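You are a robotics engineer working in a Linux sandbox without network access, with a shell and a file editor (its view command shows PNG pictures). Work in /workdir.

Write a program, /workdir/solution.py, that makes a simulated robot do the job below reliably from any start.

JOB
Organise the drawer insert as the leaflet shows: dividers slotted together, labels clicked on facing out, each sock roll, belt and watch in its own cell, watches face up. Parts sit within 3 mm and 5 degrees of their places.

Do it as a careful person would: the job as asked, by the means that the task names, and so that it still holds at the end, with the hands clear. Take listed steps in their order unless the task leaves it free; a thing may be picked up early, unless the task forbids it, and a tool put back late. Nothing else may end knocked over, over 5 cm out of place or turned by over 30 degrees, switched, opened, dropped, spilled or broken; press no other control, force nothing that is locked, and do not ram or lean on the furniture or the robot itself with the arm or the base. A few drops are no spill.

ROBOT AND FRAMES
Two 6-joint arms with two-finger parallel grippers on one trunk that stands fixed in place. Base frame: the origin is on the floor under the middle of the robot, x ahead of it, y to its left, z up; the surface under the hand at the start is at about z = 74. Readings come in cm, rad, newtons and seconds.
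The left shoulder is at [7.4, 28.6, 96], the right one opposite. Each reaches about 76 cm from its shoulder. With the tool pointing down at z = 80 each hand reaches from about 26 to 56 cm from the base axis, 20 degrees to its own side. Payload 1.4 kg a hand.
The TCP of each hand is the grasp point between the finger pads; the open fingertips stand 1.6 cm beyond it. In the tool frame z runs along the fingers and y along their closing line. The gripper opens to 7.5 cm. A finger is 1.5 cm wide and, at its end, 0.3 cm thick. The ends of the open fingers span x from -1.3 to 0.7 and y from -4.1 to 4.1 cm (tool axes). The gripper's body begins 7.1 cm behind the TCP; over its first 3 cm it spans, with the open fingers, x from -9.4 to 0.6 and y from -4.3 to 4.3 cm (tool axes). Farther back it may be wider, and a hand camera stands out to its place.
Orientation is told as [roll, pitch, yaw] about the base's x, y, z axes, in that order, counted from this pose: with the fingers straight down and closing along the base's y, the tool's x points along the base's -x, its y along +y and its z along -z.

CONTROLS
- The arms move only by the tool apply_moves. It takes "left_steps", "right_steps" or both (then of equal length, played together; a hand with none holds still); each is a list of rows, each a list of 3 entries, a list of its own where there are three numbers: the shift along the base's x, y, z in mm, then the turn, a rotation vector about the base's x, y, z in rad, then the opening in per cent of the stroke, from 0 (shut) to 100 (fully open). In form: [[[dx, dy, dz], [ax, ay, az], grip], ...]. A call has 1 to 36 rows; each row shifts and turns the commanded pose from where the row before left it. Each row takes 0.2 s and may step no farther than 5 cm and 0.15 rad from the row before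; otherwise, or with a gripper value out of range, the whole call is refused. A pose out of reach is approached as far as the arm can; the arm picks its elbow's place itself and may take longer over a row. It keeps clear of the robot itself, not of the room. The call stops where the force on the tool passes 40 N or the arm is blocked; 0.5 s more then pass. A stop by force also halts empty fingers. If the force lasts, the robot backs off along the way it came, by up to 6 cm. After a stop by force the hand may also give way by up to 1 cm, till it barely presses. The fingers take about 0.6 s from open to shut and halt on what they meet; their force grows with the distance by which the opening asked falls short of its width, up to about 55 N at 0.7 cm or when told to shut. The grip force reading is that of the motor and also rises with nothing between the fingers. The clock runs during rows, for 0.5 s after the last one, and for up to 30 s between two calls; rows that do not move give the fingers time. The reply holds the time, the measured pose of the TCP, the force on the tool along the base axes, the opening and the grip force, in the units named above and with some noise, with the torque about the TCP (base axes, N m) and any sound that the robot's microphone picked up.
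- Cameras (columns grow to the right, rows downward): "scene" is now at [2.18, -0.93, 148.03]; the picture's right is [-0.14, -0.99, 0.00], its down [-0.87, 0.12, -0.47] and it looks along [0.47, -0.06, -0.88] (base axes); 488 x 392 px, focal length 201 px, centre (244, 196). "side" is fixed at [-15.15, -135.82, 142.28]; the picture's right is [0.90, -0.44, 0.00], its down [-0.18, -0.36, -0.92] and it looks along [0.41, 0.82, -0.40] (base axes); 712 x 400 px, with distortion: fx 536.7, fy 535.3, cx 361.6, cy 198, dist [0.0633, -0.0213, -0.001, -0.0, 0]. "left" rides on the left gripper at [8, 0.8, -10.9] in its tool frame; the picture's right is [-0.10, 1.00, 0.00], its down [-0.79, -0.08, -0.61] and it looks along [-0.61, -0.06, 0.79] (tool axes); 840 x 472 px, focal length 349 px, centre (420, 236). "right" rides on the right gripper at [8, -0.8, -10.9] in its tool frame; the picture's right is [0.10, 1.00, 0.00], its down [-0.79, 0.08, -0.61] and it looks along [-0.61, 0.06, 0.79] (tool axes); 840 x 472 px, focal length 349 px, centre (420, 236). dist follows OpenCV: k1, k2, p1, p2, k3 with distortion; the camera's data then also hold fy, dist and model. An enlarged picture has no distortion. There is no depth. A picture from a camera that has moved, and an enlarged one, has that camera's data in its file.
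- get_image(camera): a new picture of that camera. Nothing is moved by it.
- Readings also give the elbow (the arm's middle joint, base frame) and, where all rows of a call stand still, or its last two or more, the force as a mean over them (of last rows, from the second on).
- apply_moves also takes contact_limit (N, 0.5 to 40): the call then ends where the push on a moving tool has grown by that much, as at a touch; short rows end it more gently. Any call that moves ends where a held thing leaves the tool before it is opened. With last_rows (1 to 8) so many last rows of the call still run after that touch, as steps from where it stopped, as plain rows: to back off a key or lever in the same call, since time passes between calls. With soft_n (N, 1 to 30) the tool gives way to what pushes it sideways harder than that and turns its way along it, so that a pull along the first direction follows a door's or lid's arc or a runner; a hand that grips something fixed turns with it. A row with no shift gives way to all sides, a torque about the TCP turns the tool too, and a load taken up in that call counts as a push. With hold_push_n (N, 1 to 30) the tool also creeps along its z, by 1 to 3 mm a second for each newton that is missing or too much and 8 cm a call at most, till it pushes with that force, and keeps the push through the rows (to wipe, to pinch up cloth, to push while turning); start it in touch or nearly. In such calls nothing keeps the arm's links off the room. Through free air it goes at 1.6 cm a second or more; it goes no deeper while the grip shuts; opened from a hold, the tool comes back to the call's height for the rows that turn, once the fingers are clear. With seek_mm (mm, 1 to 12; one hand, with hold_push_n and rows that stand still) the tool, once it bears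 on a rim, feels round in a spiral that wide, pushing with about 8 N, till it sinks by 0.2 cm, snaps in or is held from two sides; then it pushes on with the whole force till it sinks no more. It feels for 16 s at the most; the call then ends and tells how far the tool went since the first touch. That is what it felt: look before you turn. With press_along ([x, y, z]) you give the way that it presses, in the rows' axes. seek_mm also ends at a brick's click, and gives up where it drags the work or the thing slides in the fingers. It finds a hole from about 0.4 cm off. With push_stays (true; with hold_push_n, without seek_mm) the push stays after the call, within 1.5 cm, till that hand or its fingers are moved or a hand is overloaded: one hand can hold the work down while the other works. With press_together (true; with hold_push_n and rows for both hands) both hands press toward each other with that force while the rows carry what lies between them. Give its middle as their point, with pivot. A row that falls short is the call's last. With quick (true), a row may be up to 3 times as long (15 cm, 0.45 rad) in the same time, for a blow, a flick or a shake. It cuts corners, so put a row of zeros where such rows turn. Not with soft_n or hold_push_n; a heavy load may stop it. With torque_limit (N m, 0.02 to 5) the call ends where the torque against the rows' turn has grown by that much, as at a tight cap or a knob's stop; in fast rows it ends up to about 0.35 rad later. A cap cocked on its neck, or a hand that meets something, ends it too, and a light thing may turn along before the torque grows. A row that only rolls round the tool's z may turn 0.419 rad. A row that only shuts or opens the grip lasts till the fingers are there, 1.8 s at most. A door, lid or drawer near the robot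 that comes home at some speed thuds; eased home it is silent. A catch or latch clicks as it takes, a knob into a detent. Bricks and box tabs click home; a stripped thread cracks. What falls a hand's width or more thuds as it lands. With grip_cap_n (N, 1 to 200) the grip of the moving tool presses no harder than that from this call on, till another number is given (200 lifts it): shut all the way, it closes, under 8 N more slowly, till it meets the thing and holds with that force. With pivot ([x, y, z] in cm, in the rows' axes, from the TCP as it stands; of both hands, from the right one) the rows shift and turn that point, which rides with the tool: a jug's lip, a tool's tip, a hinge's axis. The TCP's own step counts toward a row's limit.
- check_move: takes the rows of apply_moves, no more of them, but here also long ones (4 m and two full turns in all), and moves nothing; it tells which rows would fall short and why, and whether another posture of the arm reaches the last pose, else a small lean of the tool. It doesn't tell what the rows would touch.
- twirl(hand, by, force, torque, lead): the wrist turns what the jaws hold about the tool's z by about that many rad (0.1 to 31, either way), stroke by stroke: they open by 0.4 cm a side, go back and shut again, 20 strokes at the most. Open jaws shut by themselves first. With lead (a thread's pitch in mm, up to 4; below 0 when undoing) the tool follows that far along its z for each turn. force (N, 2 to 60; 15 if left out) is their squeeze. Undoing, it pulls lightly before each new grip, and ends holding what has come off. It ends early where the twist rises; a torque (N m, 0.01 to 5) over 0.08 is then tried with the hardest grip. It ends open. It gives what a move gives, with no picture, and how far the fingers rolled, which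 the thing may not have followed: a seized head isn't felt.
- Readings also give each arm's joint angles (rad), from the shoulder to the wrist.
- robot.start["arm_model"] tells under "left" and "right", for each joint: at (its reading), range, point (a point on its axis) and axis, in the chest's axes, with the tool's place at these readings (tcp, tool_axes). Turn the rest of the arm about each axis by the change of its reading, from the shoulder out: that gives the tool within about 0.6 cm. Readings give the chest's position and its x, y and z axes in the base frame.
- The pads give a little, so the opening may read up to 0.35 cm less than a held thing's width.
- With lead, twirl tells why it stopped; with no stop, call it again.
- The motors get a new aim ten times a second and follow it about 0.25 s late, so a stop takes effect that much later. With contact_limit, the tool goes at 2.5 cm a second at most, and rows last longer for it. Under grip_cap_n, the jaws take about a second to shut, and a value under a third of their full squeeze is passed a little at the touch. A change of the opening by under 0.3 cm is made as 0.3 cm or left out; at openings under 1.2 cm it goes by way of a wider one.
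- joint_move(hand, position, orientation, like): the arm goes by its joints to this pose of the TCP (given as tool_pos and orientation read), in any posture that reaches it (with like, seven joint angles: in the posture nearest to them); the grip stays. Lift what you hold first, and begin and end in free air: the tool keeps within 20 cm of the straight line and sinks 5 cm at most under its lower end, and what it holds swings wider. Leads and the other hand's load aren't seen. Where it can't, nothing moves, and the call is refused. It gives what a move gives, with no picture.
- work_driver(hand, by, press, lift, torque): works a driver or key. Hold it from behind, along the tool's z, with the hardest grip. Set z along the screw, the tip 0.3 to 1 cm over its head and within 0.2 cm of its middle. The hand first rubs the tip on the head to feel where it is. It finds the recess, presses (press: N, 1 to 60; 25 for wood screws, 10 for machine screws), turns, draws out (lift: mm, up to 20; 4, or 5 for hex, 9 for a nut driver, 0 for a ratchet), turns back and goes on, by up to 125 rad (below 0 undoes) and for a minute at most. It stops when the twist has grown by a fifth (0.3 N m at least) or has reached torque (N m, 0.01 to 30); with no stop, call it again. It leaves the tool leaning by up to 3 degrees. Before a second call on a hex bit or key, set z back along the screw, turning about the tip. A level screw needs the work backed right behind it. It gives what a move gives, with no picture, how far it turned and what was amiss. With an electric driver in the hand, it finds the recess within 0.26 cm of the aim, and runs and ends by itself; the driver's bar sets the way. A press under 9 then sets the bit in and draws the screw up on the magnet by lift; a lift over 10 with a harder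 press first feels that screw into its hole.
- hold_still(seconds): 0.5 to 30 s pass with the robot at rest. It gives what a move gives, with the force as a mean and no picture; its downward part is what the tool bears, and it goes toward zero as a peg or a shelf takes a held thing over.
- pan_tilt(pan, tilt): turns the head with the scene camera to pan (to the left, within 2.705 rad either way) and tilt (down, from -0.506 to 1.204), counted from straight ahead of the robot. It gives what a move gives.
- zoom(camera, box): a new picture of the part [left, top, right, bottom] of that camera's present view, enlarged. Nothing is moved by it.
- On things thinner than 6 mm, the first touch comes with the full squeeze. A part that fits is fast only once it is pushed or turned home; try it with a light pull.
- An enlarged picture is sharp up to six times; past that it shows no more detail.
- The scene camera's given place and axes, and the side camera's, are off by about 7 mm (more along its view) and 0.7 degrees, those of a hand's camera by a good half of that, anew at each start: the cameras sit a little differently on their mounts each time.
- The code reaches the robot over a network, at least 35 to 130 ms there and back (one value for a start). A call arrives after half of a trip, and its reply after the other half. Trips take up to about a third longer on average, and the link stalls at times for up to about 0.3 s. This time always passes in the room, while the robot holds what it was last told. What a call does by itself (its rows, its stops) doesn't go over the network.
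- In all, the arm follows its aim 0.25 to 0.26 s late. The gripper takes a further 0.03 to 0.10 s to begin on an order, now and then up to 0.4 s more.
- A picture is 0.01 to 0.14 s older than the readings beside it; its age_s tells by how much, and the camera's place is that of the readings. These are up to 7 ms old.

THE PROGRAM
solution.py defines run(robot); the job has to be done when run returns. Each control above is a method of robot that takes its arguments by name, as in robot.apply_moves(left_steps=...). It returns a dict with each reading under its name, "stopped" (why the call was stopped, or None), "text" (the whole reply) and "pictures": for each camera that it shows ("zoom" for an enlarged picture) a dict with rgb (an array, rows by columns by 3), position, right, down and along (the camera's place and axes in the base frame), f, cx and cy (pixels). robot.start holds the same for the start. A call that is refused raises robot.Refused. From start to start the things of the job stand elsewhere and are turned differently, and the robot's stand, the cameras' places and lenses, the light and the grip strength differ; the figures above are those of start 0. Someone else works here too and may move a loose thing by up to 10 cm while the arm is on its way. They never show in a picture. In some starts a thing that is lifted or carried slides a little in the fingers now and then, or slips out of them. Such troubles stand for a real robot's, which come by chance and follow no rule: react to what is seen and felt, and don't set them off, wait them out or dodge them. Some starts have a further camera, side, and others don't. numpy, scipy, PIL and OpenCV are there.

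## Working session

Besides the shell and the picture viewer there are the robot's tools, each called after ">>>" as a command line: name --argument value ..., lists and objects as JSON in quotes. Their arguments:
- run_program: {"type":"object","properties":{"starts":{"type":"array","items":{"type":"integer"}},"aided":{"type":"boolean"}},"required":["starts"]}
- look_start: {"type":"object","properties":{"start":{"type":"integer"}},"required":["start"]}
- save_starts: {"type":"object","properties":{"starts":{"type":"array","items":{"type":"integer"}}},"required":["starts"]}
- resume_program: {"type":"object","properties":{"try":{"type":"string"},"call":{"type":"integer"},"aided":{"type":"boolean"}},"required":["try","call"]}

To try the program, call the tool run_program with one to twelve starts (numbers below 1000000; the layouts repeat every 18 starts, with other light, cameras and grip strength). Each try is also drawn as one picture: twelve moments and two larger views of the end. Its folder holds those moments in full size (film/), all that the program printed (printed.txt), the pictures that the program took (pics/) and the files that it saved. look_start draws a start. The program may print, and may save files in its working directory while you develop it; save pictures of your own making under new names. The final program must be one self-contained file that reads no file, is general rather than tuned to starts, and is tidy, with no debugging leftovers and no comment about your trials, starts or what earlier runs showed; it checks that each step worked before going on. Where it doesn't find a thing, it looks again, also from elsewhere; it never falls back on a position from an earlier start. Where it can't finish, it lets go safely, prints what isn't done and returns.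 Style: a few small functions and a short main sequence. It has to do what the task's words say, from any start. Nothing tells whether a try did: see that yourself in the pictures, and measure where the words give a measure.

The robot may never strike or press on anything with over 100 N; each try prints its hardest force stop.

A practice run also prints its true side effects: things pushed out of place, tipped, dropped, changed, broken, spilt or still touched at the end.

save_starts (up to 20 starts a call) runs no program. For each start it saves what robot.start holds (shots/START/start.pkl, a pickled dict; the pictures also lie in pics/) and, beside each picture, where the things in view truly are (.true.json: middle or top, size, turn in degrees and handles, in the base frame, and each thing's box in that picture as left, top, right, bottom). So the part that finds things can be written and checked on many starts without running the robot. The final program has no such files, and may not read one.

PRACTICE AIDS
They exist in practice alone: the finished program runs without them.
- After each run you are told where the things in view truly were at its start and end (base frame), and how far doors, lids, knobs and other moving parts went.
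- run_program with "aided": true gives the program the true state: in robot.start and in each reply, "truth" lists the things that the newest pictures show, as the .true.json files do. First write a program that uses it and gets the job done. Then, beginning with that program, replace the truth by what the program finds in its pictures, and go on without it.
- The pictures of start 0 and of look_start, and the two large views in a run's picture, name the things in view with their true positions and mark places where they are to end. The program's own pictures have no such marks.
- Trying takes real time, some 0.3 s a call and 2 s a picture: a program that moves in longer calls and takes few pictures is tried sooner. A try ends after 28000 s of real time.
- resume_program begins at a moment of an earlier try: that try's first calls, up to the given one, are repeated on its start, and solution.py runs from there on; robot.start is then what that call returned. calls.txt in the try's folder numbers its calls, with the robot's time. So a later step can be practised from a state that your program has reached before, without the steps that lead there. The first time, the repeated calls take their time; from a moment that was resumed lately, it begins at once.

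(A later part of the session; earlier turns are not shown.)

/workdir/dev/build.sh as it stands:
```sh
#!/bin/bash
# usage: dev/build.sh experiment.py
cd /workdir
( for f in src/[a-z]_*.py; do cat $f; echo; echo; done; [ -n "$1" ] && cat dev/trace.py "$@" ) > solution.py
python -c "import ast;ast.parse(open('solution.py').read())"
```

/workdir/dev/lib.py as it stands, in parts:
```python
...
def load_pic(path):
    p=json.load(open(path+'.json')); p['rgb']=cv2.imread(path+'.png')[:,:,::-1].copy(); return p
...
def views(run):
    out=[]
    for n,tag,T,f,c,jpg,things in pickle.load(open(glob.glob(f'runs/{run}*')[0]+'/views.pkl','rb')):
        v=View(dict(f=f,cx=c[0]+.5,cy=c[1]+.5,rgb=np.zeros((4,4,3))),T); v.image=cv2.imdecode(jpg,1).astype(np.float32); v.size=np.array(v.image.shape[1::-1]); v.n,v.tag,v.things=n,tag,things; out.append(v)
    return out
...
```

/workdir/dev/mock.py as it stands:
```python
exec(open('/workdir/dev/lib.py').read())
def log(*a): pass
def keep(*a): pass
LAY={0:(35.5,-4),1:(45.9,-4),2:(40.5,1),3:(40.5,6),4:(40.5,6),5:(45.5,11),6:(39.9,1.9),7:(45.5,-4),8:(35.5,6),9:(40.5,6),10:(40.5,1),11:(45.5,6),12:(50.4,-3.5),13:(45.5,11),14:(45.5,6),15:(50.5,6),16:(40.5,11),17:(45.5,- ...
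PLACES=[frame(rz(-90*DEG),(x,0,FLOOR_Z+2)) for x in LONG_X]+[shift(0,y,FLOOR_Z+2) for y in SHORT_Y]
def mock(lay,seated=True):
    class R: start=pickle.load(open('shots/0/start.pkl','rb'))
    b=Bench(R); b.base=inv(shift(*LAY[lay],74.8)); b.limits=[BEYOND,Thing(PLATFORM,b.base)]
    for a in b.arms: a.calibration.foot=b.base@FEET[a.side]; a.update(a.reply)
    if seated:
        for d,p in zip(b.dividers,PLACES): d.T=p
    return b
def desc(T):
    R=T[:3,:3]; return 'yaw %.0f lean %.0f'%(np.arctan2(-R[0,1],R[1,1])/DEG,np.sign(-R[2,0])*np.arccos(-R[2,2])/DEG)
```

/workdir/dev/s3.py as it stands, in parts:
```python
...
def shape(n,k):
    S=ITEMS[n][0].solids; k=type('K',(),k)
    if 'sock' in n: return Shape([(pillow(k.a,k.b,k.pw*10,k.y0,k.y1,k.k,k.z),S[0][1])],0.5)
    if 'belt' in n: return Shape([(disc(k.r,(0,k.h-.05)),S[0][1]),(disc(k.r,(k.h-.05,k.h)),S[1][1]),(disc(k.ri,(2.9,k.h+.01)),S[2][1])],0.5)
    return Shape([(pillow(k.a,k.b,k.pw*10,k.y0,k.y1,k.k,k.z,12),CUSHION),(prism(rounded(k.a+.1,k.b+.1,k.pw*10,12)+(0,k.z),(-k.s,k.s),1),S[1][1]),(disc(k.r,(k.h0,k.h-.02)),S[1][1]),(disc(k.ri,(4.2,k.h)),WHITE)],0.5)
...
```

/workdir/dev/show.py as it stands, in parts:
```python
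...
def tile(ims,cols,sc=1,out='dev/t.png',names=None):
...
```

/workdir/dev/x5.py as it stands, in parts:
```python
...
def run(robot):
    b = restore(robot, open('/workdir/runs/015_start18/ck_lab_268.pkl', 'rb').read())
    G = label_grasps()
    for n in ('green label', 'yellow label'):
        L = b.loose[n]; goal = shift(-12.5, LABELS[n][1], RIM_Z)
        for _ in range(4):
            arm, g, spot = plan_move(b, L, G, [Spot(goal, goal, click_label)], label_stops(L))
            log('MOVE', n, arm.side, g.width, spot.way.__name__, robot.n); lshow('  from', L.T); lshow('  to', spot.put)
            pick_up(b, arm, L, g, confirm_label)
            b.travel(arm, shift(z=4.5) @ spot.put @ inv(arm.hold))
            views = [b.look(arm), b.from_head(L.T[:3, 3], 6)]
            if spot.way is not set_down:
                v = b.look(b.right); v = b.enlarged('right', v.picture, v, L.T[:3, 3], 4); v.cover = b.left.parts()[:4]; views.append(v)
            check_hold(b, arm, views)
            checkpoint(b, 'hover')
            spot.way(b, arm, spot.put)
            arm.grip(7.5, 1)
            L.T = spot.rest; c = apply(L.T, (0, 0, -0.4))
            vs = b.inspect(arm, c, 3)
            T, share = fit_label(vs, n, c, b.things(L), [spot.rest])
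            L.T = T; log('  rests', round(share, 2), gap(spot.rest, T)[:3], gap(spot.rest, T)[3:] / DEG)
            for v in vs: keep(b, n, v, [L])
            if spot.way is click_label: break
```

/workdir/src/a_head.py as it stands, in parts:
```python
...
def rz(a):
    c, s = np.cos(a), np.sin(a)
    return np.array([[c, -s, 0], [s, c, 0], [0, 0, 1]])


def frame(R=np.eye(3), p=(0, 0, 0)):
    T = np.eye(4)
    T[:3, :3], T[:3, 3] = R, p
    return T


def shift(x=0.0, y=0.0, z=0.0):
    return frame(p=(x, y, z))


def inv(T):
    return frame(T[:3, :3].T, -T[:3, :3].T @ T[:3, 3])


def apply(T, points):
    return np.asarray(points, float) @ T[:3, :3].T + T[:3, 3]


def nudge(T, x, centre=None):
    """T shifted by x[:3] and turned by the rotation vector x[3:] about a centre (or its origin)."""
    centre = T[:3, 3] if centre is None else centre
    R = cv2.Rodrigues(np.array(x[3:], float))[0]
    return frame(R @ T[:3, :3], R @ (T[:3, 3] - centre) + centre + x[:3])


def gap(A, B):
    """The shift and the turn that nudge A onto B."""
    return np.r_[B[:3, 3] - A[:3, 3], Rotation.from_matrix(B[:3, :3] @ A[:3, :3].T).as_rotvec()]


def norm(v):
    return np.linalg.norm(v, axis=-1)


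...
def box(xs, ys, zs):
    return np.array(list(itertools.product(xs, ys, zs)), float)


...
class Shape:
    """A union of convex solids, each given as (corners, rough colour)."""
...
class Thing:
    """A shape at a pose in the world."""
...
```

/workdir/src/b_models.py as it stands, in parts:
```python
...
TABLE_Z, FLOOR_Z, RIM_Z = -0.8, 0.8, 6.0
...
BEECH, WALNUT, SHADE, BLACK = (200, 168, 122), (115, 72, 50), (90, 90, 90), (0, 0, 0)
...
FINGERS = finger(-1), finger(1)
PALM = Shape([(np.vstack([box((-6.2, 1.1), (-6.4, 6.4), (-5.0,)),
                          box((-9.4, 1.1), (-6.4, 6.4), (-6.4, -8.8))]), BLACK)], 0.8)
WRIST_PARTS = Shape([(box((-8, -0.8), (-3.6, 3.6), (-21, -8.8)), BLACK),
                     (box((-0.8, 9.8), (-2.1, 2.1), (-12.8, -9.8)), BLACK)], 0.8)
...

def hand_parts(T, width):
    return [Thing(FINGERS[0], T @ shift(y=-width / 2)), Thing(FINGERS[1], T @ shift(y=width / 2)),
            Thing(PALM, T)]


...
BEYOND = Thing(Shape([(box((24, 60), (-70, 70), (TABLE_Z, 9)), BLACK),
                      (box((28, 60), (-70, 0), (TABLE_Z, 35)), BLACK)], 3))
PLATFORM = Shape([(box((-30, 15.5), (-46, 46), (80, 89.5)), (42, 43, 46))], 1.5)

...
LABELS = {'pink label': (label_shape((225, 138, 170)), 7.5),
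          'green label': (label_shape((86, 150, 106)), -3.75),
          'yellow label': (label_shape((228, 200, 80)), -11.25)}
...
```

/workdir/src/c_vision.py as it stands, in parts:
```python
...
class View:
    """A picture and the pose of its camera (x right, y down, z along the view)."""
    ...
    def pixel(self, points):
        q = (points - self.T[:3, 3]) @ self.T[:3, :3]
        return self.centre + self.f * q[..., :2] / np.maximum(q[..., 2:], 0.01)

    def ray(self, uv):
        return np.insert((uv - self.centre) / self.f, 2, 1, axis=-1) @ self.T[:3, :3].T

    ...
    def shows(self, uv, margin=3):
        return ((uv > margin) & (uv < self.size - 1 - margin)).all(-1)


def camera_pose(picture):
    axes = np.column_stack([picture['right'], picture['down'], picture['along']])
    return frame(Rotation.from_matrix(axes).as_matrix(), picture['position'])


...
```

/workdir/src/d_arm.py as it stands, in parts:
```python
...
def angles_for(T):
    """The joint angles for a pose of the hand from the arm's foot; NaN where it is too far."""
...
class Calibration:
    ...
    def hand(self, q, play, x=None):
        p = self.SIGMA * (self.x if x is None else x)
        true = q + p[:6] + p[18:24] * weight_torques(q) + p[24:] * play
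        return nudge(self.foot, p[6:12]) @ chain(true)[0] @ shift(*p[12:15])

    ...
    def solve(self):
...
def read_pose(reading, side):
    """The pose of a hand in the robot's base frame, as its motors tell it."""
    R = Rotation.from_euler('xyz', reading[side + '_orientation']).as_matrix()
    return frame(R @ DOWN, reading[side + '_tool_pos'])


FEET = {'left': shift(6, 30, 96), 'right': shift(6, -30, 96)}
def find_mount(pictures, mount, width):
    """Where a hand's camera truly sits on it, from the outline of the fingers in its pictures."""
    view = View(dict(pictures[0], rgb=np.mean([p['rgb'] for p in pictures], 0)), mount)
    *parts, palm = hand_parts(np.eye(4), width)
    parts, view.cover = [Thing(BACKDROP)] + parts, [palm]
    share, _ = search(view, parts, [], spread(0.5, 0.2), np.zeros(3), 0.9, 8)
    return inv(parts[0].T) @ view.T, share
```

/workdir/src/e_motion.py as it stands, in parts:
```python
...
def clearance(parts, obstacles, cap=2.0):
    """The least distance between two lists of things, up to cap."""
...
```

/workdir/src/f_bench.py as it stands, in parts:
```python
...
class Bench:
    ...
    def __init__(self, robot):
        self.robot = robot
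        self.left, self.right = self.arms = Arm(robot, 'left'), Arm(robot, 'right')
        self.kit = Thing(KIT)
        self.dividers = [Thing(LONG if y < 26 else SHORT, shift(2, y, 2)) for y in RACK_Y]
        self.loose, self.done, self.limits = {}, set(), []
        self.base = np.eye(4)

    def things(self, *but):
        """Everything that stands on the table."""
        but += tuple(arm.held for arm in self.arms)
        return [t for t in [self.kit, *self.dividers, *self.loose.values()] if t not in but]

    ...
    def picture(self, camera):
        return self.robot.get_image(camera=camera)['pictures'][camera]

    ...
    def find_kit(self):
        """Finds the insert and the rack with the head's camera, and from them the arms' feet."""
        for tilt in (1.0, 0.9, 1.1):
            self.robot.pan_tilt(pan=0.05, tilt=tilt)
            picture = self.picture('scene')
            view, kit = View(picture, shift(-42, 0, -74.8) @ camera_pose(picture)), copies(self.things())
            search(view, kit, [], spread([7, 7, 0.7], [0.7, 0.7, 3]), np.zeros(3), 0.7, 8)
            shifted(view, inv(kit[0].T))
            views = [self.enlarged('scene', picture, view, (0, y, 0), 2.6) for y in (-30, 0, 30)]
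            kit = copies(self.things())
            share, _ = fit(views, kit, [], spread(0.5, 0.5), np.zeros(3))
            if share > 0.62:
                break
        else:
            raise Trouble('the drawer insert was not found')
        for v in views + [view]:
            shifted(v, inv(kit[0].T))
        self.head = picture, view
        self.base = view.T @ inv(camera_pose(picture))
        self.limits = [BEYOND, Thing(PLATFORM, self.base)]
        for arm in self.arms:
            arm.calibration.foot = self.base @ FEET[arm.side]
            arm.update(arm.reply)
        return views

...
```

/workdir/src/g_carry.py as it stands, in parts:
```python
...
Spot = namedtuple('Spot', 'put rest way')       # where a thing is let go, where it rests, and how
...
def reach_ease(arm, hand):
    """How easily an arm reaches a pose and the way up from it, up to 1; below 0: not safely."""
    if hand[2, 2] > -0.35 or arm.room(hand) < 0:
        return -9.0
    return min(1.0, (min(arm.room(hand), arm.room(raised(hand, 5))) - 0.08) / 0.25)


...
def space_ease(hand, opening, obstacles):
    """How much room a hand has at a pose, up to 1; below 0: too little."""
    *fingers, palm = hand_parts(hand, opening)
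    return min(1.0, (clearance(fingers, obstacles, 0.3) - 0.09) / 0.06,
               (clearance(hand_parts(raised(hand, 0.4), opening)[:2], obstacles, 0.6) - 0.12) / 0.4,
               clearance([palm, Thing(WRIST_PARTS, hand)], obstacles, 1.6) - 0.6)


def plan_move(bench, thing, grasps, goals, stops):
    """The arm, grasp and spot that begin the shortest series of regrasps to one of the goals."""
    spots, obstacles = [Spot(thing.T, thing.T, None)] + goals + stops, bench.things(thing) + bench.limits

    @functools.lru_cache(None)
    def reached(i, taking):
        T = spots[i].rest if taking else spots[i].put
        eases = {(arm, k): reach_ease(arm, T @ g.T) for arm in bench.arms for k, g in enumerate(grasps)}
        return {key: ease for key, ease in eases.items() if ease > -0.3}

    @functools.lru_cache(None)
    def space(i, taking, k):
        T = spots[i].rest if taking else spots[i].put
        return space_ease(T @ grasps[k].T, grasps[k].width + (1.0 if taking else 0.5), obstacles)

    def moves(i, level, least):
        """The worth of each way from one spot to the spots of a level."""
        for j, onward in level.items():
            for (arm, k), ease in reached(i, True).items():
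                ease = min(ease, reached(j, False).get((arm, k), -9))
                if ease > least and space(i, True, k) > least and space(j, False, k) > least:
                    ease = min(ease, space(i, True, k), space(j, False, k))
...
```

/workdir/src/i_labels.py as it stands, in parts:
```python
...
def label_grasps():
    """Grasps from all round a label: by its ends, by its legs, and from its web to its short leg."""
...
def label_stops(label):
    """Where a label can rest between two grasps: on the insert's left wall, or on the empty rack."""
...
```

>>> resume_program --try "015_start18" --call 268

```text
start 18: the program ran to its end; ended at 568 s after 0 calls; force stops 0; side effects: none; picture: runs/016_start18/film.png
truly, at the start (base frame, cm): drawer insert middle [35.5, -4.0, 78.0], turned -90.0 degrees; long divider middle [37.5, 16.5, 76.8], turned 0.0 degrees; long divider middle [37.5, 20.3, 76.8], turned 0.0 degrees; short divider middle [37.5, 24.1, 76.8], turned 0.0 degrees; short divider middle [37.5, 27.9, 76.8], turned 0.0 degrees; short divider middle [37.5, 31.7, 76.8], turned 0.0 degrees; sock roll middle [41.9, -26.0, 77.2], turned -96.0 degrees; sock roll middle [24.5, -34.8, 77.2], turned -90.0 degrees; sock roll middle [41.9, -43.6, 77.2], turned -84.0 degrees; sock roll middle [33.2, -26.0, 77.2], turned -96.0 degrees; sock roll middle [50.6, -30.6, 77.2], turned 127.0 degrees; sock roll middle [33.8, -45.8, 77.2], turned -98.0 degrees; coiled belt middle [50.6, -43.6, 76.3], turned -90.0 degrees; coiled belt middle [24.5, -26.0, 76.3], turned 20.0 degrees; coiled belt middle [33.2, -34.8, 76.3], turned 130.0 degrees; padded watch middle [53.0, -53.6, 76.2], turned 159.0 degrees
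truly, at the end (base frame, cm): drawer insert middle [35.5, -4.0, 78.0], turned -90.0 degrees; long divider middle [39.5, -4.0, 77.6], turned -90.0 degrees; long divider middle [31.5, -4.0, 77.6], turned -90.0 degrees; short divider middle [35.5, -11.5, 77.6], turned 0.0 degrees; short divider middle [35.4, -4.0, 77.6], turned 0.0 degrees; short divider middle [35.4, 3.5, 77.6], turned 0.0 degrees; sock roll middle [41.9, -26.0, 77.2], turned -96.0 degrees; sock roll middle [24.5, -34.8, 77.2], turned -90.0 degrees; sock roll middle [41.9, -43.6, 77.2], turned -84.0 degrees; sock roll middle [33.2, -26.0, 77.2], turned -96.0 degrees; sock roll middle [50.6, -30.6, 77.2], turned 127.0 degrees; sock roll middle [33.8, -45.8, 77.2], turned -98.0 degrees; coiled belt middle [50.6, -43.6, 76.3], turned -90.0 degrees; coiled belt middle [24.5, -26.0, 76.3], turned 20.0 degrees; coiled belt middle [33.2, -34.8, 76.3], turned 130.0 degrees; padded watch middle [53.0, -53.6, 76.2], turned 159.0 degrees
Traceback (most recent call last):
  File "solution.py", line 1370, in run
    try: body(spy)
         ~~~~^^^^^
  File "solution.py", line 1382, in run
    arm, g, spot = plan_move(b, L, G, [Spot(goal, goal, click_label)], label_stops(L))
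                   ~~~~~~~~~^^^^^^^^^^^^^^^^^^^^^^^^^^^^^^^^^^^^^^^^^^^^^^^^^^^^^^^^^^
  File "solution.py", line 1086, in plan_move
    raise Trouble(f'there is no way to move the {thing.name}')
<run_path>.Trouble: there is no way to move the green label
```

```bash
cd /workdir && ls runs | tail -3 && cat > dev/ck.py <<'E'
exec(open('/workdir/dev/mock.py').read())
import io
def load_ck(path):
    class U(pickle.Unpickler):
        def persistent_load(s,p): return None if p[0]=='R' else globals()[p[1]] if p[0]=='G' else globals()[p[1]][p[2]]
    return U(open(path,'rb')).load()
E
cat > dev/m5.py <<'E'
exec(open('/workdir/dev/ck.py').read())
b=load_ck('runs/015_start18/ck_lab_268.pkl'); G=label_grasps()
for n in LABELS:
    L=b.loose[n]; print(n,L.T[:3,3],apply(L.T,L.shape.corners)[:,2].min())
    for g in G:
        h=L.T@g.T; r=reach_ease(b.left,h)
        if r>-0.3 and g.cost in (0,0.7):
            ob=b.things(L)+b.limits; *f,p=hand_parts(h,g.width+1)
            print('  ',g.width,desc(h),'%.2f %.2f'%(r,space_ease(h,g.width+1,ob)),'%.2f'%clearance(f,ob), '%.2f'%clearance([p,Thing(WRIST_PARTS,h)],ob))
    break
L=b.loose['green label']; goal=shift(-12.5,LABELS['green label'][1],RIM_Z)
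for g in G:
    h=goal@g.T; r=reach_ease(b.left,h)
    if r>-0.3 and g.width==1.68 and g.cost==0: print('goal',desc(h),r,space_ease(h,2.2,b.things(L)+b.limits))
print(b.limits[1].T, b.loose.keys())
E
python dev/m5.py
```

```text
015_start18
015_start30
016_start18
pink label [18.9  37.24  0.94] 0.0703521984206944
   1.6 yaw -14 lean 46 1.00 -0.56 0.41 0.04
   1.6 yaw -14 lean 38 1.00 1.00 0.36 1.42
   1.6 yaw -14 lean 31 1.00 0.65 0.42 1.25
   1.6 yaw -14 lean 23 1.00 -0.24 0.43 0.36
   1.6 yaw -14 lean 16 1.00 -1.08 0.50 -0.48
   1.6 yaw -14 lean 8 1.00 -8.52 -0.42 -1.06
   4.4 yaw -104 lean 16 -0.07 -8.85 -0.44 -1.81
   4.4 yaw -104 lean 8 0.15 -5.52 -0.24 -1.61
   4.4 yaw 76 lean -8 -0.09 -26.22 -1.48 -2.70
   4.4 yaw -104 lean 1 0.35 -2.11 -0.04 -1.41
   4.4 yaw 76 lean -1 0.47 -22.91 -1.28 -1.94
   4.4 yaw -104 lean -7 0.54 -1.79 0.17 -1.19
   4.4 yaw 76 lean 7 0.89 -18.87 -1.04 -1.59
   4.4 yaw -104 lean -14 0.76 -1.44 0.38 -0.84
   4.4 yaw 76 lean 14 1.00 -10.88 -0.56 -1.23
   4.4 yaw -104 lean -22 0.92 -1.23 0.32 -0.63
   4.4 yaw 76 lean 22 1.00 -5.38 -0.23 -1.01
   4.4 yaw -104 lean -29 1.00 -1.03 0.27 -0.43
   4.4 yaw 76 lean 29 1.00 -1.54 0.00 -0.94
   4.4 yaw -104 lean -37 1.00 -0.83 0.24 -0.23
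   4.4 yaw 76 lean 37 1.00 -1.32 0.22 -0.72
   4.4 yaw -104 lean -44 1.00 -1.88 0.21 -1.28
   4.4 yaw 76 lean 44 1.00 -1.23 0.21 -0.63
   4.4 yaw -104 lean -52 1.00 -2.06 0.14 -1.46
   4.4 yaw 76 lean 52 1.00 -1.09 0.20 -0.49
   4.4 yaw -104 lean -59 1.00 -7.95 -0.39 -1.80
   4.4 yaw 76 lean 59 1.00 -1.12 0.20 -0.52
   4.4 yaw -104 lean -67 0.84 -8.08 -0.39 -2.02
   4.4 yaw 76 lean 67 0.82 -1.12 0.21 -0.52
goal yaw -90 lean -8 -0.15564689286358896 -0.8072538634847234
goal yaw -90 lean -0 0.724524368060407 -0.8103436622156316
goal yaw -90 lean 7 1.0 -0.8149758076594672
goal yaw -90 lean 15 1.0 -0.8210710425234019
goal yaw -90 lean 22 1.0 -0.8285250756490065
goal yaw -90 lean 30 1.0 -0.8372103664628433
goal yaw -90 lean 38 1.0 -0.847185635733878
goal yaw -90 lean 45 1.0 -0.8589226069887012
[[  1.     0.    -0.02 -32.85]
 [ -0.     1.    -0.     5.05]
 [  0.02   0.     1.   -75.21]
 [  0.     0.     0.     1.  ]] dict_keys(['items', 'pink label', 'green label', 'yellow label'])
```

```bash
cd /workdir && cat > dev/m6.py <<'E'
exec(open('/workdir/dev/ck.py').read())
b=load_ck('runs/015_start18/ck_lab_268.pkl')
calls=pickle.load(open('runs/015_start18/calls.pkl','rb'))
V=views('015_start18'); ims=[]
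def armT(n,side):
    a=getattr(b,side); r=[c[3] for c in calls if c[0]<=n and side+'_orientation' in c[3]][-1]
    return a.calibration.hand(angles_for(inv(FEET[side])@read_pose(r,side)),0),r[side+'_width']
def wire(v,parts,im,sc=1,col=(255,0,0)):
    for t in parts:
        for u in v.pixel(apply(t.T,t.shape.points)): cv2.circle(im,tuple(int(x) for x in u*sc),1,col,-1)
    return im
for v in V:
    if v.n in (125,126,161,160):
        T,w=armT(v.n,'left'); im=(255*(v.image/255)**0.55).astype(np.uint8); ims.append(wire(v,hand_parts(T,w)+[Thing(WRIST_PARTS,T)],im))
p=load_pic('runs/015_start18/pics/007_scene'); v=View(p,b.head[1].T); im=cv2.resize((255*(v.image/255)**0.7).astype(np.uint8),None,fx=1.7,fy=1.7)
wire(v,[b.limits[1]],im,1.7); wire(v,[Thing(PLATFORM,inv(shift(35.5,-4,74.8)))],im,1.7,(0,255,0)); ims.append(im)
tile(ims,2)
E
python dev/m6.py
```

```text
(no output)
```

View /workdir/dev/t.png

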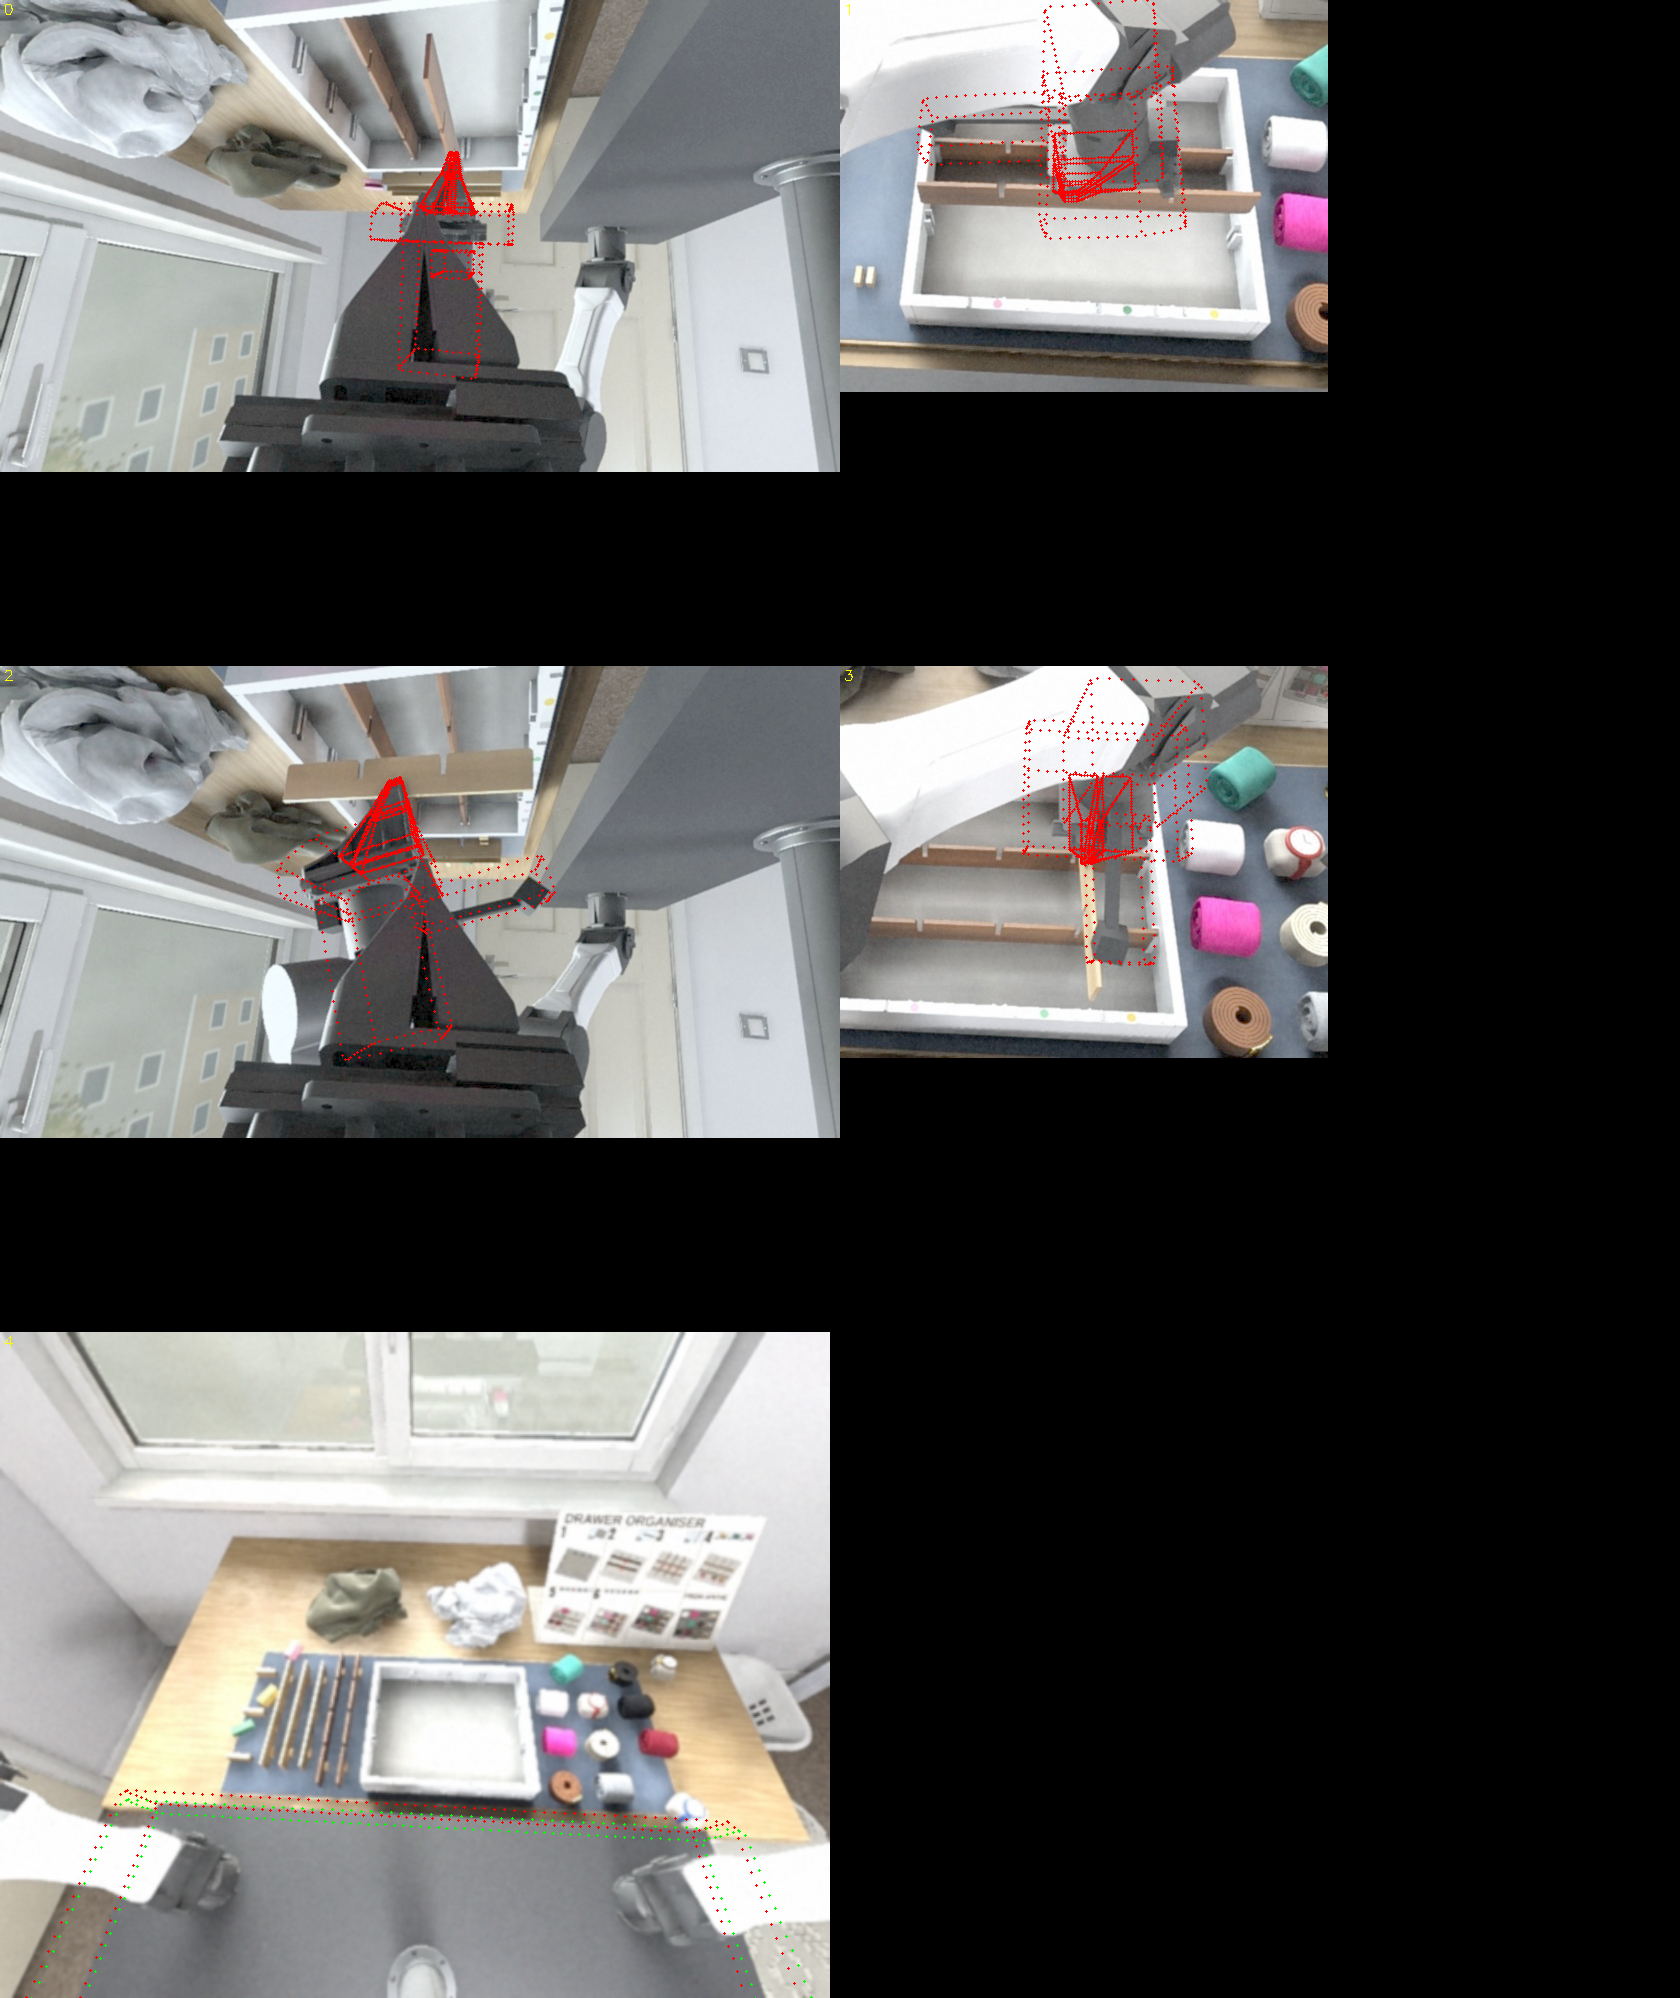

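```bash
cd /workdir && cat > dev/m7.py <<'E'
exec(open('/workdir/dev/ck.py').read())
b=load_ck('runs/015_start18/ck_lab_268.pkl')
V=[v for v in views('015_start18') if v.tag=='look']
B=inv(shift(35.5,-4,74.8)); ims=[]
def wire(v,P,im,col):
    q=(P-v.T[:3,3])@v.T[:3,2]
    for u in v.pixel(P[q>1]): cv2.circle(im,tuple(int(x) for x in u),0,col,-1)
line=lambda x,z: apply(B,[(x,y,z) for y in np.arange(-46,46,0.5)])
n=0
for v in V:
    P=line(14.5,85); 
    if (v.shows(v.pixel(P))&((P-v.T[:3,3])@v.T[:3,2]>1)).sum()>70 and all(norm(v.T[:3,3]-o)>5 for o in ims[1::2]):
        im=(255*(v.image/255)**0.55).astype(np.uint8)
        for x,z,c in ((15.5,89.5,(255,0,0)),(15.5,80,(255,0,0)),(14.5,88.5,(0,255,0)),(14.5,82,(0,255,0))): wire(v,line(x,z),im,c)
        ims+=[im,v.T[:3,3]]; print(v.n,v.T[:3,3])
tile(ims[0:8:2],2)
h=b.head[1].T; print(h[:3,3],b.head[0]['position'], apply(inv(B),h[:3,3]))
for a in b.arms:
    p=a.calibration.SIGMA*a.calibration.x; print(apply(inv(B),nudge(a.calibration.foot,p[6:12])[:3,3]))
E
python dev/m7.py
```

```text
25 [-7.66 -8.3  20.22]
58 [-7.03  7.03 20.66]
73 [ 4.58 11.83 21.29]
74 [ -8.59 -36.29  27.26]
124 [-3.23 11.71 21.13]
262 [-1.03 54.11 17.72]
[-32.29   5.29  73.4 ] [  2.81   0.37 148.59] [  3.21   1.29 148.2 ]
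[ 5.35 29.91 96.06]
[  7.91 -30.3   95.67]
```

View /workdir/dev/t.png

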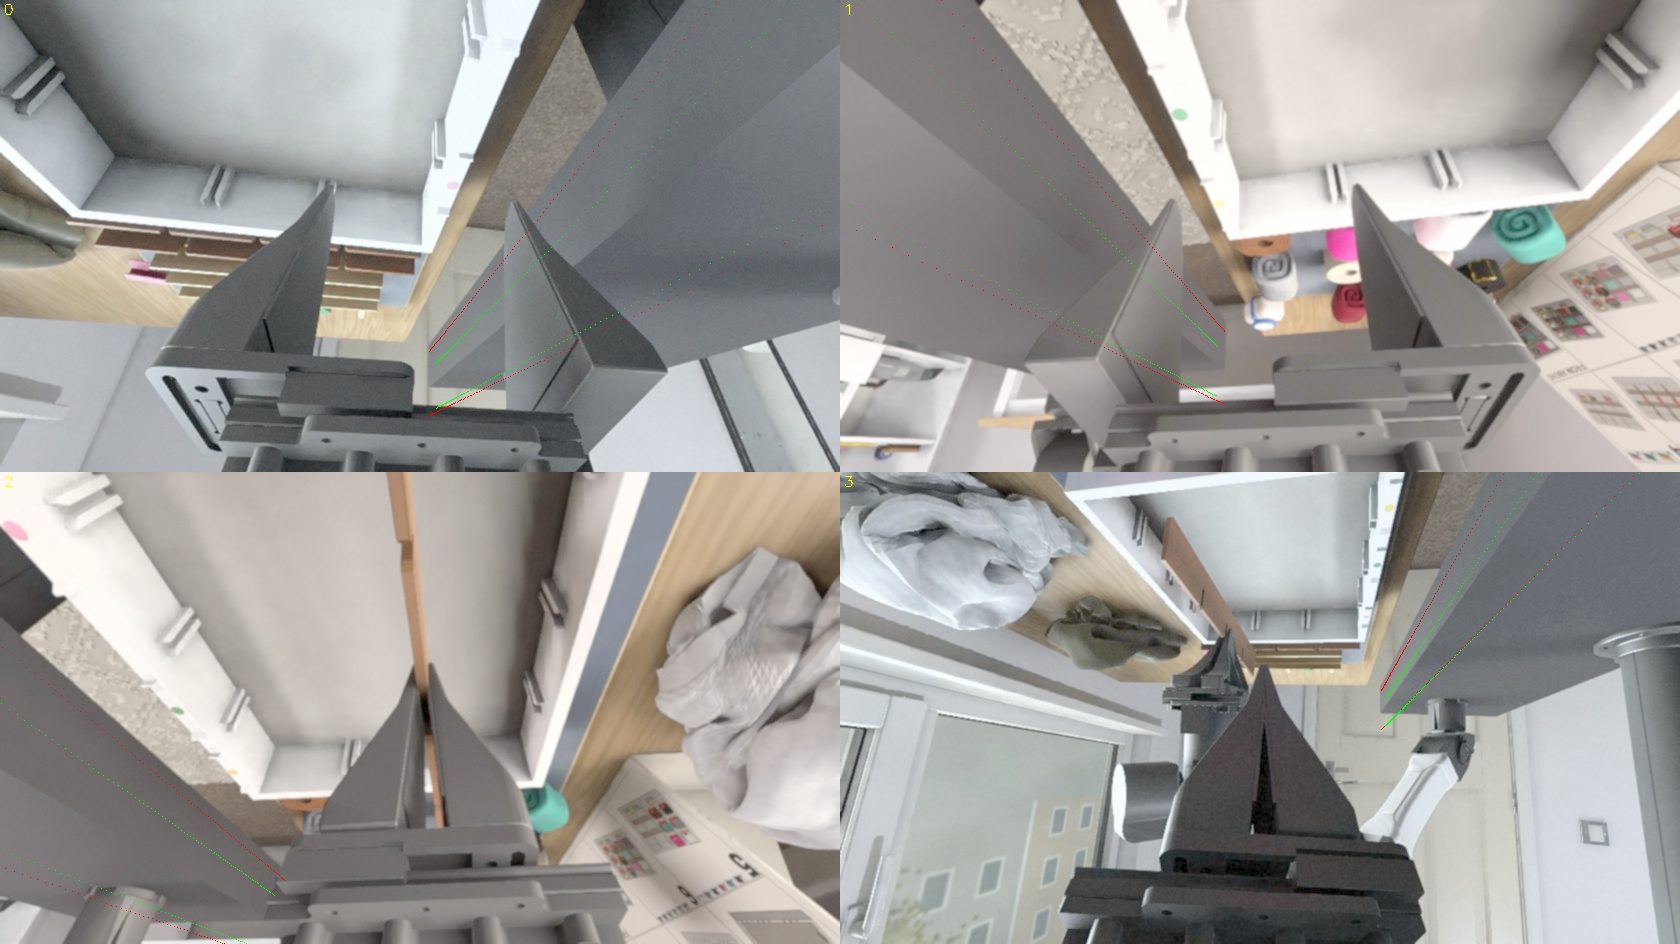

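```bash
cd /workdir && cat > dev/m7.py <<'E'
exec(open('/workdir/dev/ck.py').read())
V={v.n:v for v in views('015_start18') if v.tag=='look'}
B=shift(35.5,-4,74.8)
def tri(obs):
    A=np.zeros((3,3));c=np.zeros(3)
    for n,u in obs:
        d=V[n].ray(np.array(u,float)); d=d[[0,2]]; d/=norm(d); P=np.eye(2)-np.outer(d,d); A[:2,:2]+=P; c[:2]+=P@V[n].T[[0,2],3]
    return np.linalg.solve(A[:2,:2],c[:2])+[35.5,74.8]
print('top',tri([(25,(432,385)),(25,(500,328)),(74,(541,240)),(58,(385,368)),(73,(262,446))]))
print('low',tri([(25,(432,350)),(25,(650,0)),(74,(541,215)),(74,(625,0)),(58,(385,322)),(58,(140,0)),(73,(0,155))]))
for n,u in [(25,(432,385)),(74,(541,240)),(58,(385,368))]:
    d=V[n].ray(np.array(u,float)); o=V[n].T[:3,3]; print([apply(B,o+d*(x-35.5-o[0])/d[0]) for x in (14,15,16)])
E
python dev/m7.py
```

```text
top [16.14 85.86]
low [17.83 81.36]
[array([14.  , 50.74, 84.34]), array([15.  , 46.18, 85.11]), array([16.  , 41.63, 85.88])]
[array([14.  , 57.44, 82.91]), array([15.  , 49.87, 84.39]), array([16.  , 42.31, 85.88])]
[array([ 14.  , -52.23,  83.7 ]), array([ 15.  , -48.41,  84.51]), array([ 16.  , -44.59,  85.32])]
```

```bash
cd /workdir && python - <<'E'
p='src/b_models.py'; s=open(p).read()
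s=s.replace("box((-30, 15.5), (-46, 46), (80, 89.5))","box((-30, 15.3), (-47, 47), (78, 85.4))")
i=s.index("PALM = Shape("); j=s.index("WRIST_PARTS")
s=s[:i]+s[j:]
s=s.replace('''def hand_parts(T, width):
    return [Thing(FINGERS[0], T @ shift(y=-width / 2)), Thing(FINGERS[1], T @ shift(y=width / 2)),
            Thing(PALM, T)]''','''@functools.lru_cache(None)
def palm(half):
    return Shape([(np.vstack([box((-6.2, 1.1), (-half, half), (-5.0,)),
                              box((-9.4, 1.1), (-half, half), (-6.4, -8.8))]), BLACK)], 0.8)


def hand_parts(T, width):
    """Both fingers and the palm, which the fingers' carriers widen as they open."""
    return [Thing(FINGERS[0], T @ shift(y=-width / 2)), Thing(FINGERS[1], T @ shift(y=width / 2)),
            Thing(palm(max(4.4, round(width) / 2 + 2.6)), T)]''')
open(p,'w').write(s)
p='src/d_arm.py'; s=open(p).read()
s=s.replace("*parts, palm = hand_parts","*parts, body = hand_parts").replace("+ parts, [palm]","+ parts, [body]")
open(p,'w').write(s)
p='src/g_carry.py'; s=open(p).read()
s=s.replace("*fingers, palm = hand_parts","*fingers, body = hand_parts").replace("clearance([palm, Thing","clearance([body, Thing")
open(p,'w').write(s)
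p='src/f_bench.py'; s=open(p).read()
s=s.replace("""        self.base = view.T @ inv(camera_pose(picture))
        self.limits = [BEYOND, Thing(PLATFORM, self.base)]
        for arm in self.arms:
            arm.calibration.foot = self.base @ FEET[arm.side]
""","""        yaw = gap(camera_pose(picture), view.T)[5]
        base = frame(rz(yaw), view.T[:3, 3]) @ shift(*-np.array(picture['position']))
        self.limits = [BEYOND, Thing(PLATFORM, base)]
        for arm in self.arms:
            arm.calibration.foot = base @ FEET[arm.side]
""").replace("        self.base = np.eye(4)\n","")
open(p,'w').write(s)
p='dev/x5.py'; s=open(p).read()
s=s.replace("    G = label_grasps()","    b.limits[1].T = shift(-35.1, 4.5, -74.8)\n    G = label_grasps()")
open(p,'w').write(s)
E
cat > dev/m5.py <<'E'
exec(open('/workdir/dev/ck.py').read())
b=load_ck('runs/015_start18/ck_lab_268.pkl'); G=label_grasps(); b.limits[1].T=shift(-35.1,4.5,-74.8)
for n in LABELS:
    L=b.loose[n]; goal=shift(-12.5,LABELS[n][1],RIM_Z); out=[]
    for _ in range(6):
        arm,g,spot=plan_move(b,L,G,[Spot(goal,goal,click_label)],label_stops(L))
        out.append('%s w%.1f [%s e%.1f/%.1f] -> %s[%s]'%(arm.side[0],g.width,desc(L.T@g.T),reach_ease(arm,L.T@g.T),space_ease(L.T@g.T,g.width+1,b.things(L)),spot.way.__name__[:4],desc(spot.put@g.T))); L.T=spot.rest
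        if spot.way is click_label: break
    print(n,*out)
E
python dev/m5.py && dev/build.sh dev/x5.py
```

```text
pink label l w4.4 [yaw -104 lean -29 e1.0/0.9] -> set_[yaw -0 lean -5] l w4.4 [yaw -0 lean 38 e0.6/1.0] -> hang[yaw 90 lean -52] l w1.7 [yaw -0 lean -0 e1.0/1.0] -> clic[yaw -90 lean -0]
green label l w4.4 [yaw 32 lean 38 e0.3/1.0] -> hang[yaw 90 lean -52] l w1.7 [yaw -0 lean 7 e1.0/1.0] -> clic[yaw -90 lean 7]
yellow label l w4.4 [yaw 59 lean -2 e1.0/1.0] -> set_[yaw 90 lean -0] l w4.4 [yaw -90 lean 38 e1.0/0.2] -> hang[yaw 90 lean -52] l w1.7 [yaw -0 lean 15 e1.0/1.0] -> clic[yaw -90 lean 15]
```

>>> resume_program --try "015_start18" --call 268

```text
start 18: the program ran to its end; ended at 910 s after 169 calls; force stops 0; side effects: none; picture: runs/017_start18/film.png
truly, at the start (base frame, cm): drawer insert middle [35.5, -4.0, 78.0], turned -90.0 degrees; long divider middle [37.5, 16.5, 76.8], turned 0.0 degrees; long divider middle [37.5, 20.3, 76.8], turned 0.0 degrees; short divider middle [37.5, 24.1, 76.8], turned 0.0 degrees; short divider middle [37.5, 27.9, 76.8], turned 0.0 degrees; short divider middle [37.5, 31.7, 76.8], turned 0.0 degrees; sock roll middle [41.9, -26.0, 77.2], turned -96.0 degrees; sock roll middle [24.5, -34.8, 77.2], turned -90.0 degrees; sock roll middle [41.9, -43.6, 77.2], turned -84.0 degrees; sock roll middle [33.2, -26.0, 77.2], turned -96.0 degrees; sock roll middle [50.6, -30.6, 77.2], turned 127.0 degrees; sock roll middle [33.8, -45.8, 77.2], turned -98.0 degrees; coiled belt middle [50.6, -43.6, 76.3], turned -90.0 degrees; coiled belt middle [24.5, -26.0, 76.3], turned 20.0 degrees; coiled belt middle [33.2, -34.8, 76.3], turned 130.0 degrees; padded watch middle [53.0, -53.6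, 76.2], turned 159.0 degrees
truly, at the end (base frame, cm): drawer insert middle [36.3, -3.5, 78.0], turned -90.0 degrees; long divider middle [40.3, -3.4, 77.6], turned -90.0 degrees; long divider middle [32.3, -3.5, 77.6], turned -90.0 degrees; short divider middle [36.3, -11.0, 77.6], turned 0.0 degrees; short divider middle [36.2, -3.4, 77.6], turned 0.0 degrees; short divider middle [36.2, 4.0, 77.6], turned 0.0 degrees; sock roll middle [41.9, -26.0, 77.2], turned -96.0 degrees; sock roll middle [24.5, -34.8, 77.2], turned -90.0 degrees; sock roll middle [41.9, -43.6, 77.2], turned -84.0 degrees; sock roll middle [33.2, -26.0, 77.2], turned -96.0 degrees; sock roll middle [50.6, -30.6, 77.2], turned 127.0 degrees; sock roll middle [33.8, -45.8, 77.2], turned -98.0 degrees; coiled belt middle [50.6, -43.6, 76.3], turned -90.0 degrees; coiled belt middle [24.5, -26.0, 76.3], turned 20.0 degrees; coiled belt middle [33.2, -34.8, 76.3], turned 130.0 degrees; padded watch middle [53.0, -53.6, 76.2], turned 159.0 degrees
```

```bash
cd /workdir; grep -v '^look' runs/017_start18/log.txt | cut -c1-200; grep '^look' runs/017_start18/log.txt | awk '{printf "%s%s:%s ",$2,substr($3,1,1),$5}'
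```

```text
MOVE green label left 4.4 hang_label 0
  from [-1.93 42.58  0.93] x [-0. -0.  1.] z [-0.85 -0.53 -0.  ]
  to [-8.3 15.5  6.7] x [0. 1. 0.] z [0. 0. 1.]
  confirm green label 0.7 [-0.01 -0.01 -0.04] [-0.3   0.21 -0.12]
picked green label width 4.31 of 4.4 force 55.5
  hold green label 0.8 [-0.08  0.05  0.03] [-0.17 -0.21  0.15]
checkpoint hover 12
  straddle 0.2 0.7 [ 0.03 -0.01  0.66] [ 0.08 -0.11 -0.27]
  straddle 0.1 0 [0.02 0.01 0.18] [-0.18 -0.42 -0.24]
   fit_label [(np.float64(0.29), np.float64(0.6)), (np.float64(-0.09), np.float64(0.26)), (np.float64(0.2), np.float64(0.58)), (np.float64(0.39), np.float64(0.67))]
  rests 0.67 [ 0.02 -0.03 -0.01] [-1.84 -0.52  0.3 ]
MOVE green label left 1.68 click_label 28
  from [-8.28 15.47  5.99] x [-0.01  1.   -0.03] z [-0.01  0.03  1.  ]
  to [-12.5   -3.75   6.  ] x [1. 0. 0.] z [0. 0. 1.]
  confirm green label 0.7 [ 0.01 -0.01  0.  ] [ 0.64  2.21 -0.48]
picked green label width 1.61 of 1.68 force 55.2
  hold green label 0.52 [-0.03 -0.03 -0.04] [ 0.67 -1.68 -0.14]
checkpoint hover 43
  straddle 0.2 0.7 [0.05 0.14 0.7 ] [ 0.42  0.24 -0.04]
  straddle 0.1 0 [0.07 0.07 0.04] [0.23 0.2  0.07]
  press 5 [0.02 0.04 0.04] [0.17 0.31 0.05] [1.2, -1.4, 8.1]
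  press 12 [-0.02  0.08 -0.11] [0.23 0.43 0.03] [2.8, -3.7, 14.2]
  press 20 [-0.11  0.1  -0.19] [ 0.28  0.48 -0.03] [1.5, -0.4, 21.7]
  press 28 [-0.23  0.33 -0.48] [ 0.79  0.77 -0.  ] [0.4, -0.6, 28.7]
  relaxed [-0.1   0.04 -0.02] [ 0.06  0.4  -0.01]
   fit_label [(np.float64(-0.32), np.float64(0.22)), (np.float64(-0.36), np.float64(0.18)), (np.float64(-0.34), np.float64(0.22)), (np.float64(0.22), np.float64(0.7))]
  rests 0.7 [-0.01  0.02  0.04] [-0.37  0.56 -0.05]
MOVE yellow label left 4.4 set_down 70
  from [ 6.54 39.85  0.85] x [0.02 0.03 1.  ] z [ 0.51  0.86 -0.04]
  to [ 1.   28.    0.89] x [-0. -0.  1.] z [0. 1. 0.]
  confirm yellow label 0.99 [-0.04 -0.03  0.16] [ 2.15 -1.28  0.04]
picked yellow label width 4.29 of 4.4 force 55.1
  hold yellow label 0.77 [0.   0.02 0.08] [ 0.28 -1.71 -0.02]
checkpoint hover 82
   fit_label [(np.float64(0.58), np.float64(0.92)), (np.float64(0.04), np.float64(0.43)), (np.float64(0.12), np.float64(0.51)), (np.float64(0.62), np.float64(0.92))]
  rests 0.92 [0.01 0.1  0.04] [-0.47 -0.33 -0.12]
MOVE yellow label left 4.4 hang_label 95
  from [ 1.01 28.1   0.88] x [-0.01  0.01  1.  ] z [ 0.    1.   -0.01]
  to [-8.3 15.5  6.7] x [0. 1. 0.] z [0. 0. 1.]
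  confirm yellow label 1.0 [-0.01 -0.04 -0.01] [-1.79  0.46 -0.18]
picked yellow label width 4.31 of 4.4 force 54.7
  hold yellow label 0.79 [-0.01  0.03 -0.03] [0.7  1.38 0.05]
checkpoint hover 112
  straddle 0.2 0.7 [-0.03  0.1   0.72] [ 0.08 -0.05 -0.39]
  straddle 0.1 0 [-0.08  0.12  0.09] [-0.11  0.45  0.27]
   fit_label [(np.float64(0.32), np.float64(0.66)), (np.float64(0.18), np.float64(0.57)), (np.float64(-0.03), np.float64(0.37)), (np.float64(0.36), np.float64(0.66))]
  rests 0.66 [-0.06 -0.01 -0.03] [-2.36  0.95 -0.27]
MOVE yellow label left 1.68 click_label 126
  from [-8.36 15.49  5.97] x [ 0.    1.   -0.04] z [0.02 0.04 1.  ]
  to [-12.5  -11.25   6.  ] x [1. 0. 0.] z [0. 0. 1.]
  confirm yellow label 0.66 [-0.01  0.05  0.1 ] [-0.66 -0.22 -0.76]
picked yellow label width 1.65 of 1.68 force 54.8
  hold yellow label 0.58 [-0.06  0.01  0.07] [-0.59 -1.68 -0.87]
checkpoint hover 141
  straddle 0.2 0.7 [0.02 0.02 0.82] [-0.1   0.19 -0.13]
  straddle 0.1 0 [0.06 0.02 0.08] [-0.14  0.09  0.48]
  press 5 [0.05 0.1  0.09] [0.22 0.26 0.4 ] [0.2, -2.8, 7.1]
  press 12 [ 0.01  0.12 -0.11] [0.15 0.34 0.35] [1.1, -1.9, 14.4]
  press 20 [-0.07  0.2  -0.28] [0.31 0.37 0.25] [-0.8, 3.1, 20.0]
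  press 28 [-0.25  0.54 -0.87] [1.3  0.69 0.1 ] [-0.3, 1.0, 27.2]
  relaxed [-0.13  0.01 -0.02] [-0.08  0.33  0.05]
# 160 apply_moves ['row 6 (row 6: the arm would meet the other arm; short by 0.7 cm and 0.0 rad)']
# 162 apply_moves ['row 2 (row 2: the arm would meet the other arm; short by 2.2 cm and 0.087 rad)']
# 165 apply_moves ['row 13 (row 13: joint 6 at its end (1 is at the shoulder); short by 0.6 cm and 0.14 rad)']
# 167 apply_moves ['row 1 (row 1: joint 6 at its end (1 is at the shoulder); short by 0.6 cm and 0.14 rad)']
   fit_label [(np.float64(-0.49), np.float64(0.16)), (np.float64(-0.48), np.float64(0.17)), (np.float64(-0.4), np.float64(0.25)), (np.float64(-0.12), np.float64(0.46))]
  rests 0.46 [-0.1  -0.18 -0.55] [-0.14  0.8   0.44]
3l:0.55 9l:0.65 11r:0.71 23l:0.70 26l:0.74 28l:0.53 32l:0.68 40l:0.64 42r:0.66 65l:0.51 68l:0.71 70l:0.68 73l:0.74 81l:0.68 89l:0.76 92l:0.69 95l:0.65 99l:0.60 109l:0.66 111r:0.69 121l:0.72 124l:0.75 126l:0.57 130l:0.66 138l:0.64 140r:0.70 164l:0.65 166l:0.21 169l:0.18 
```

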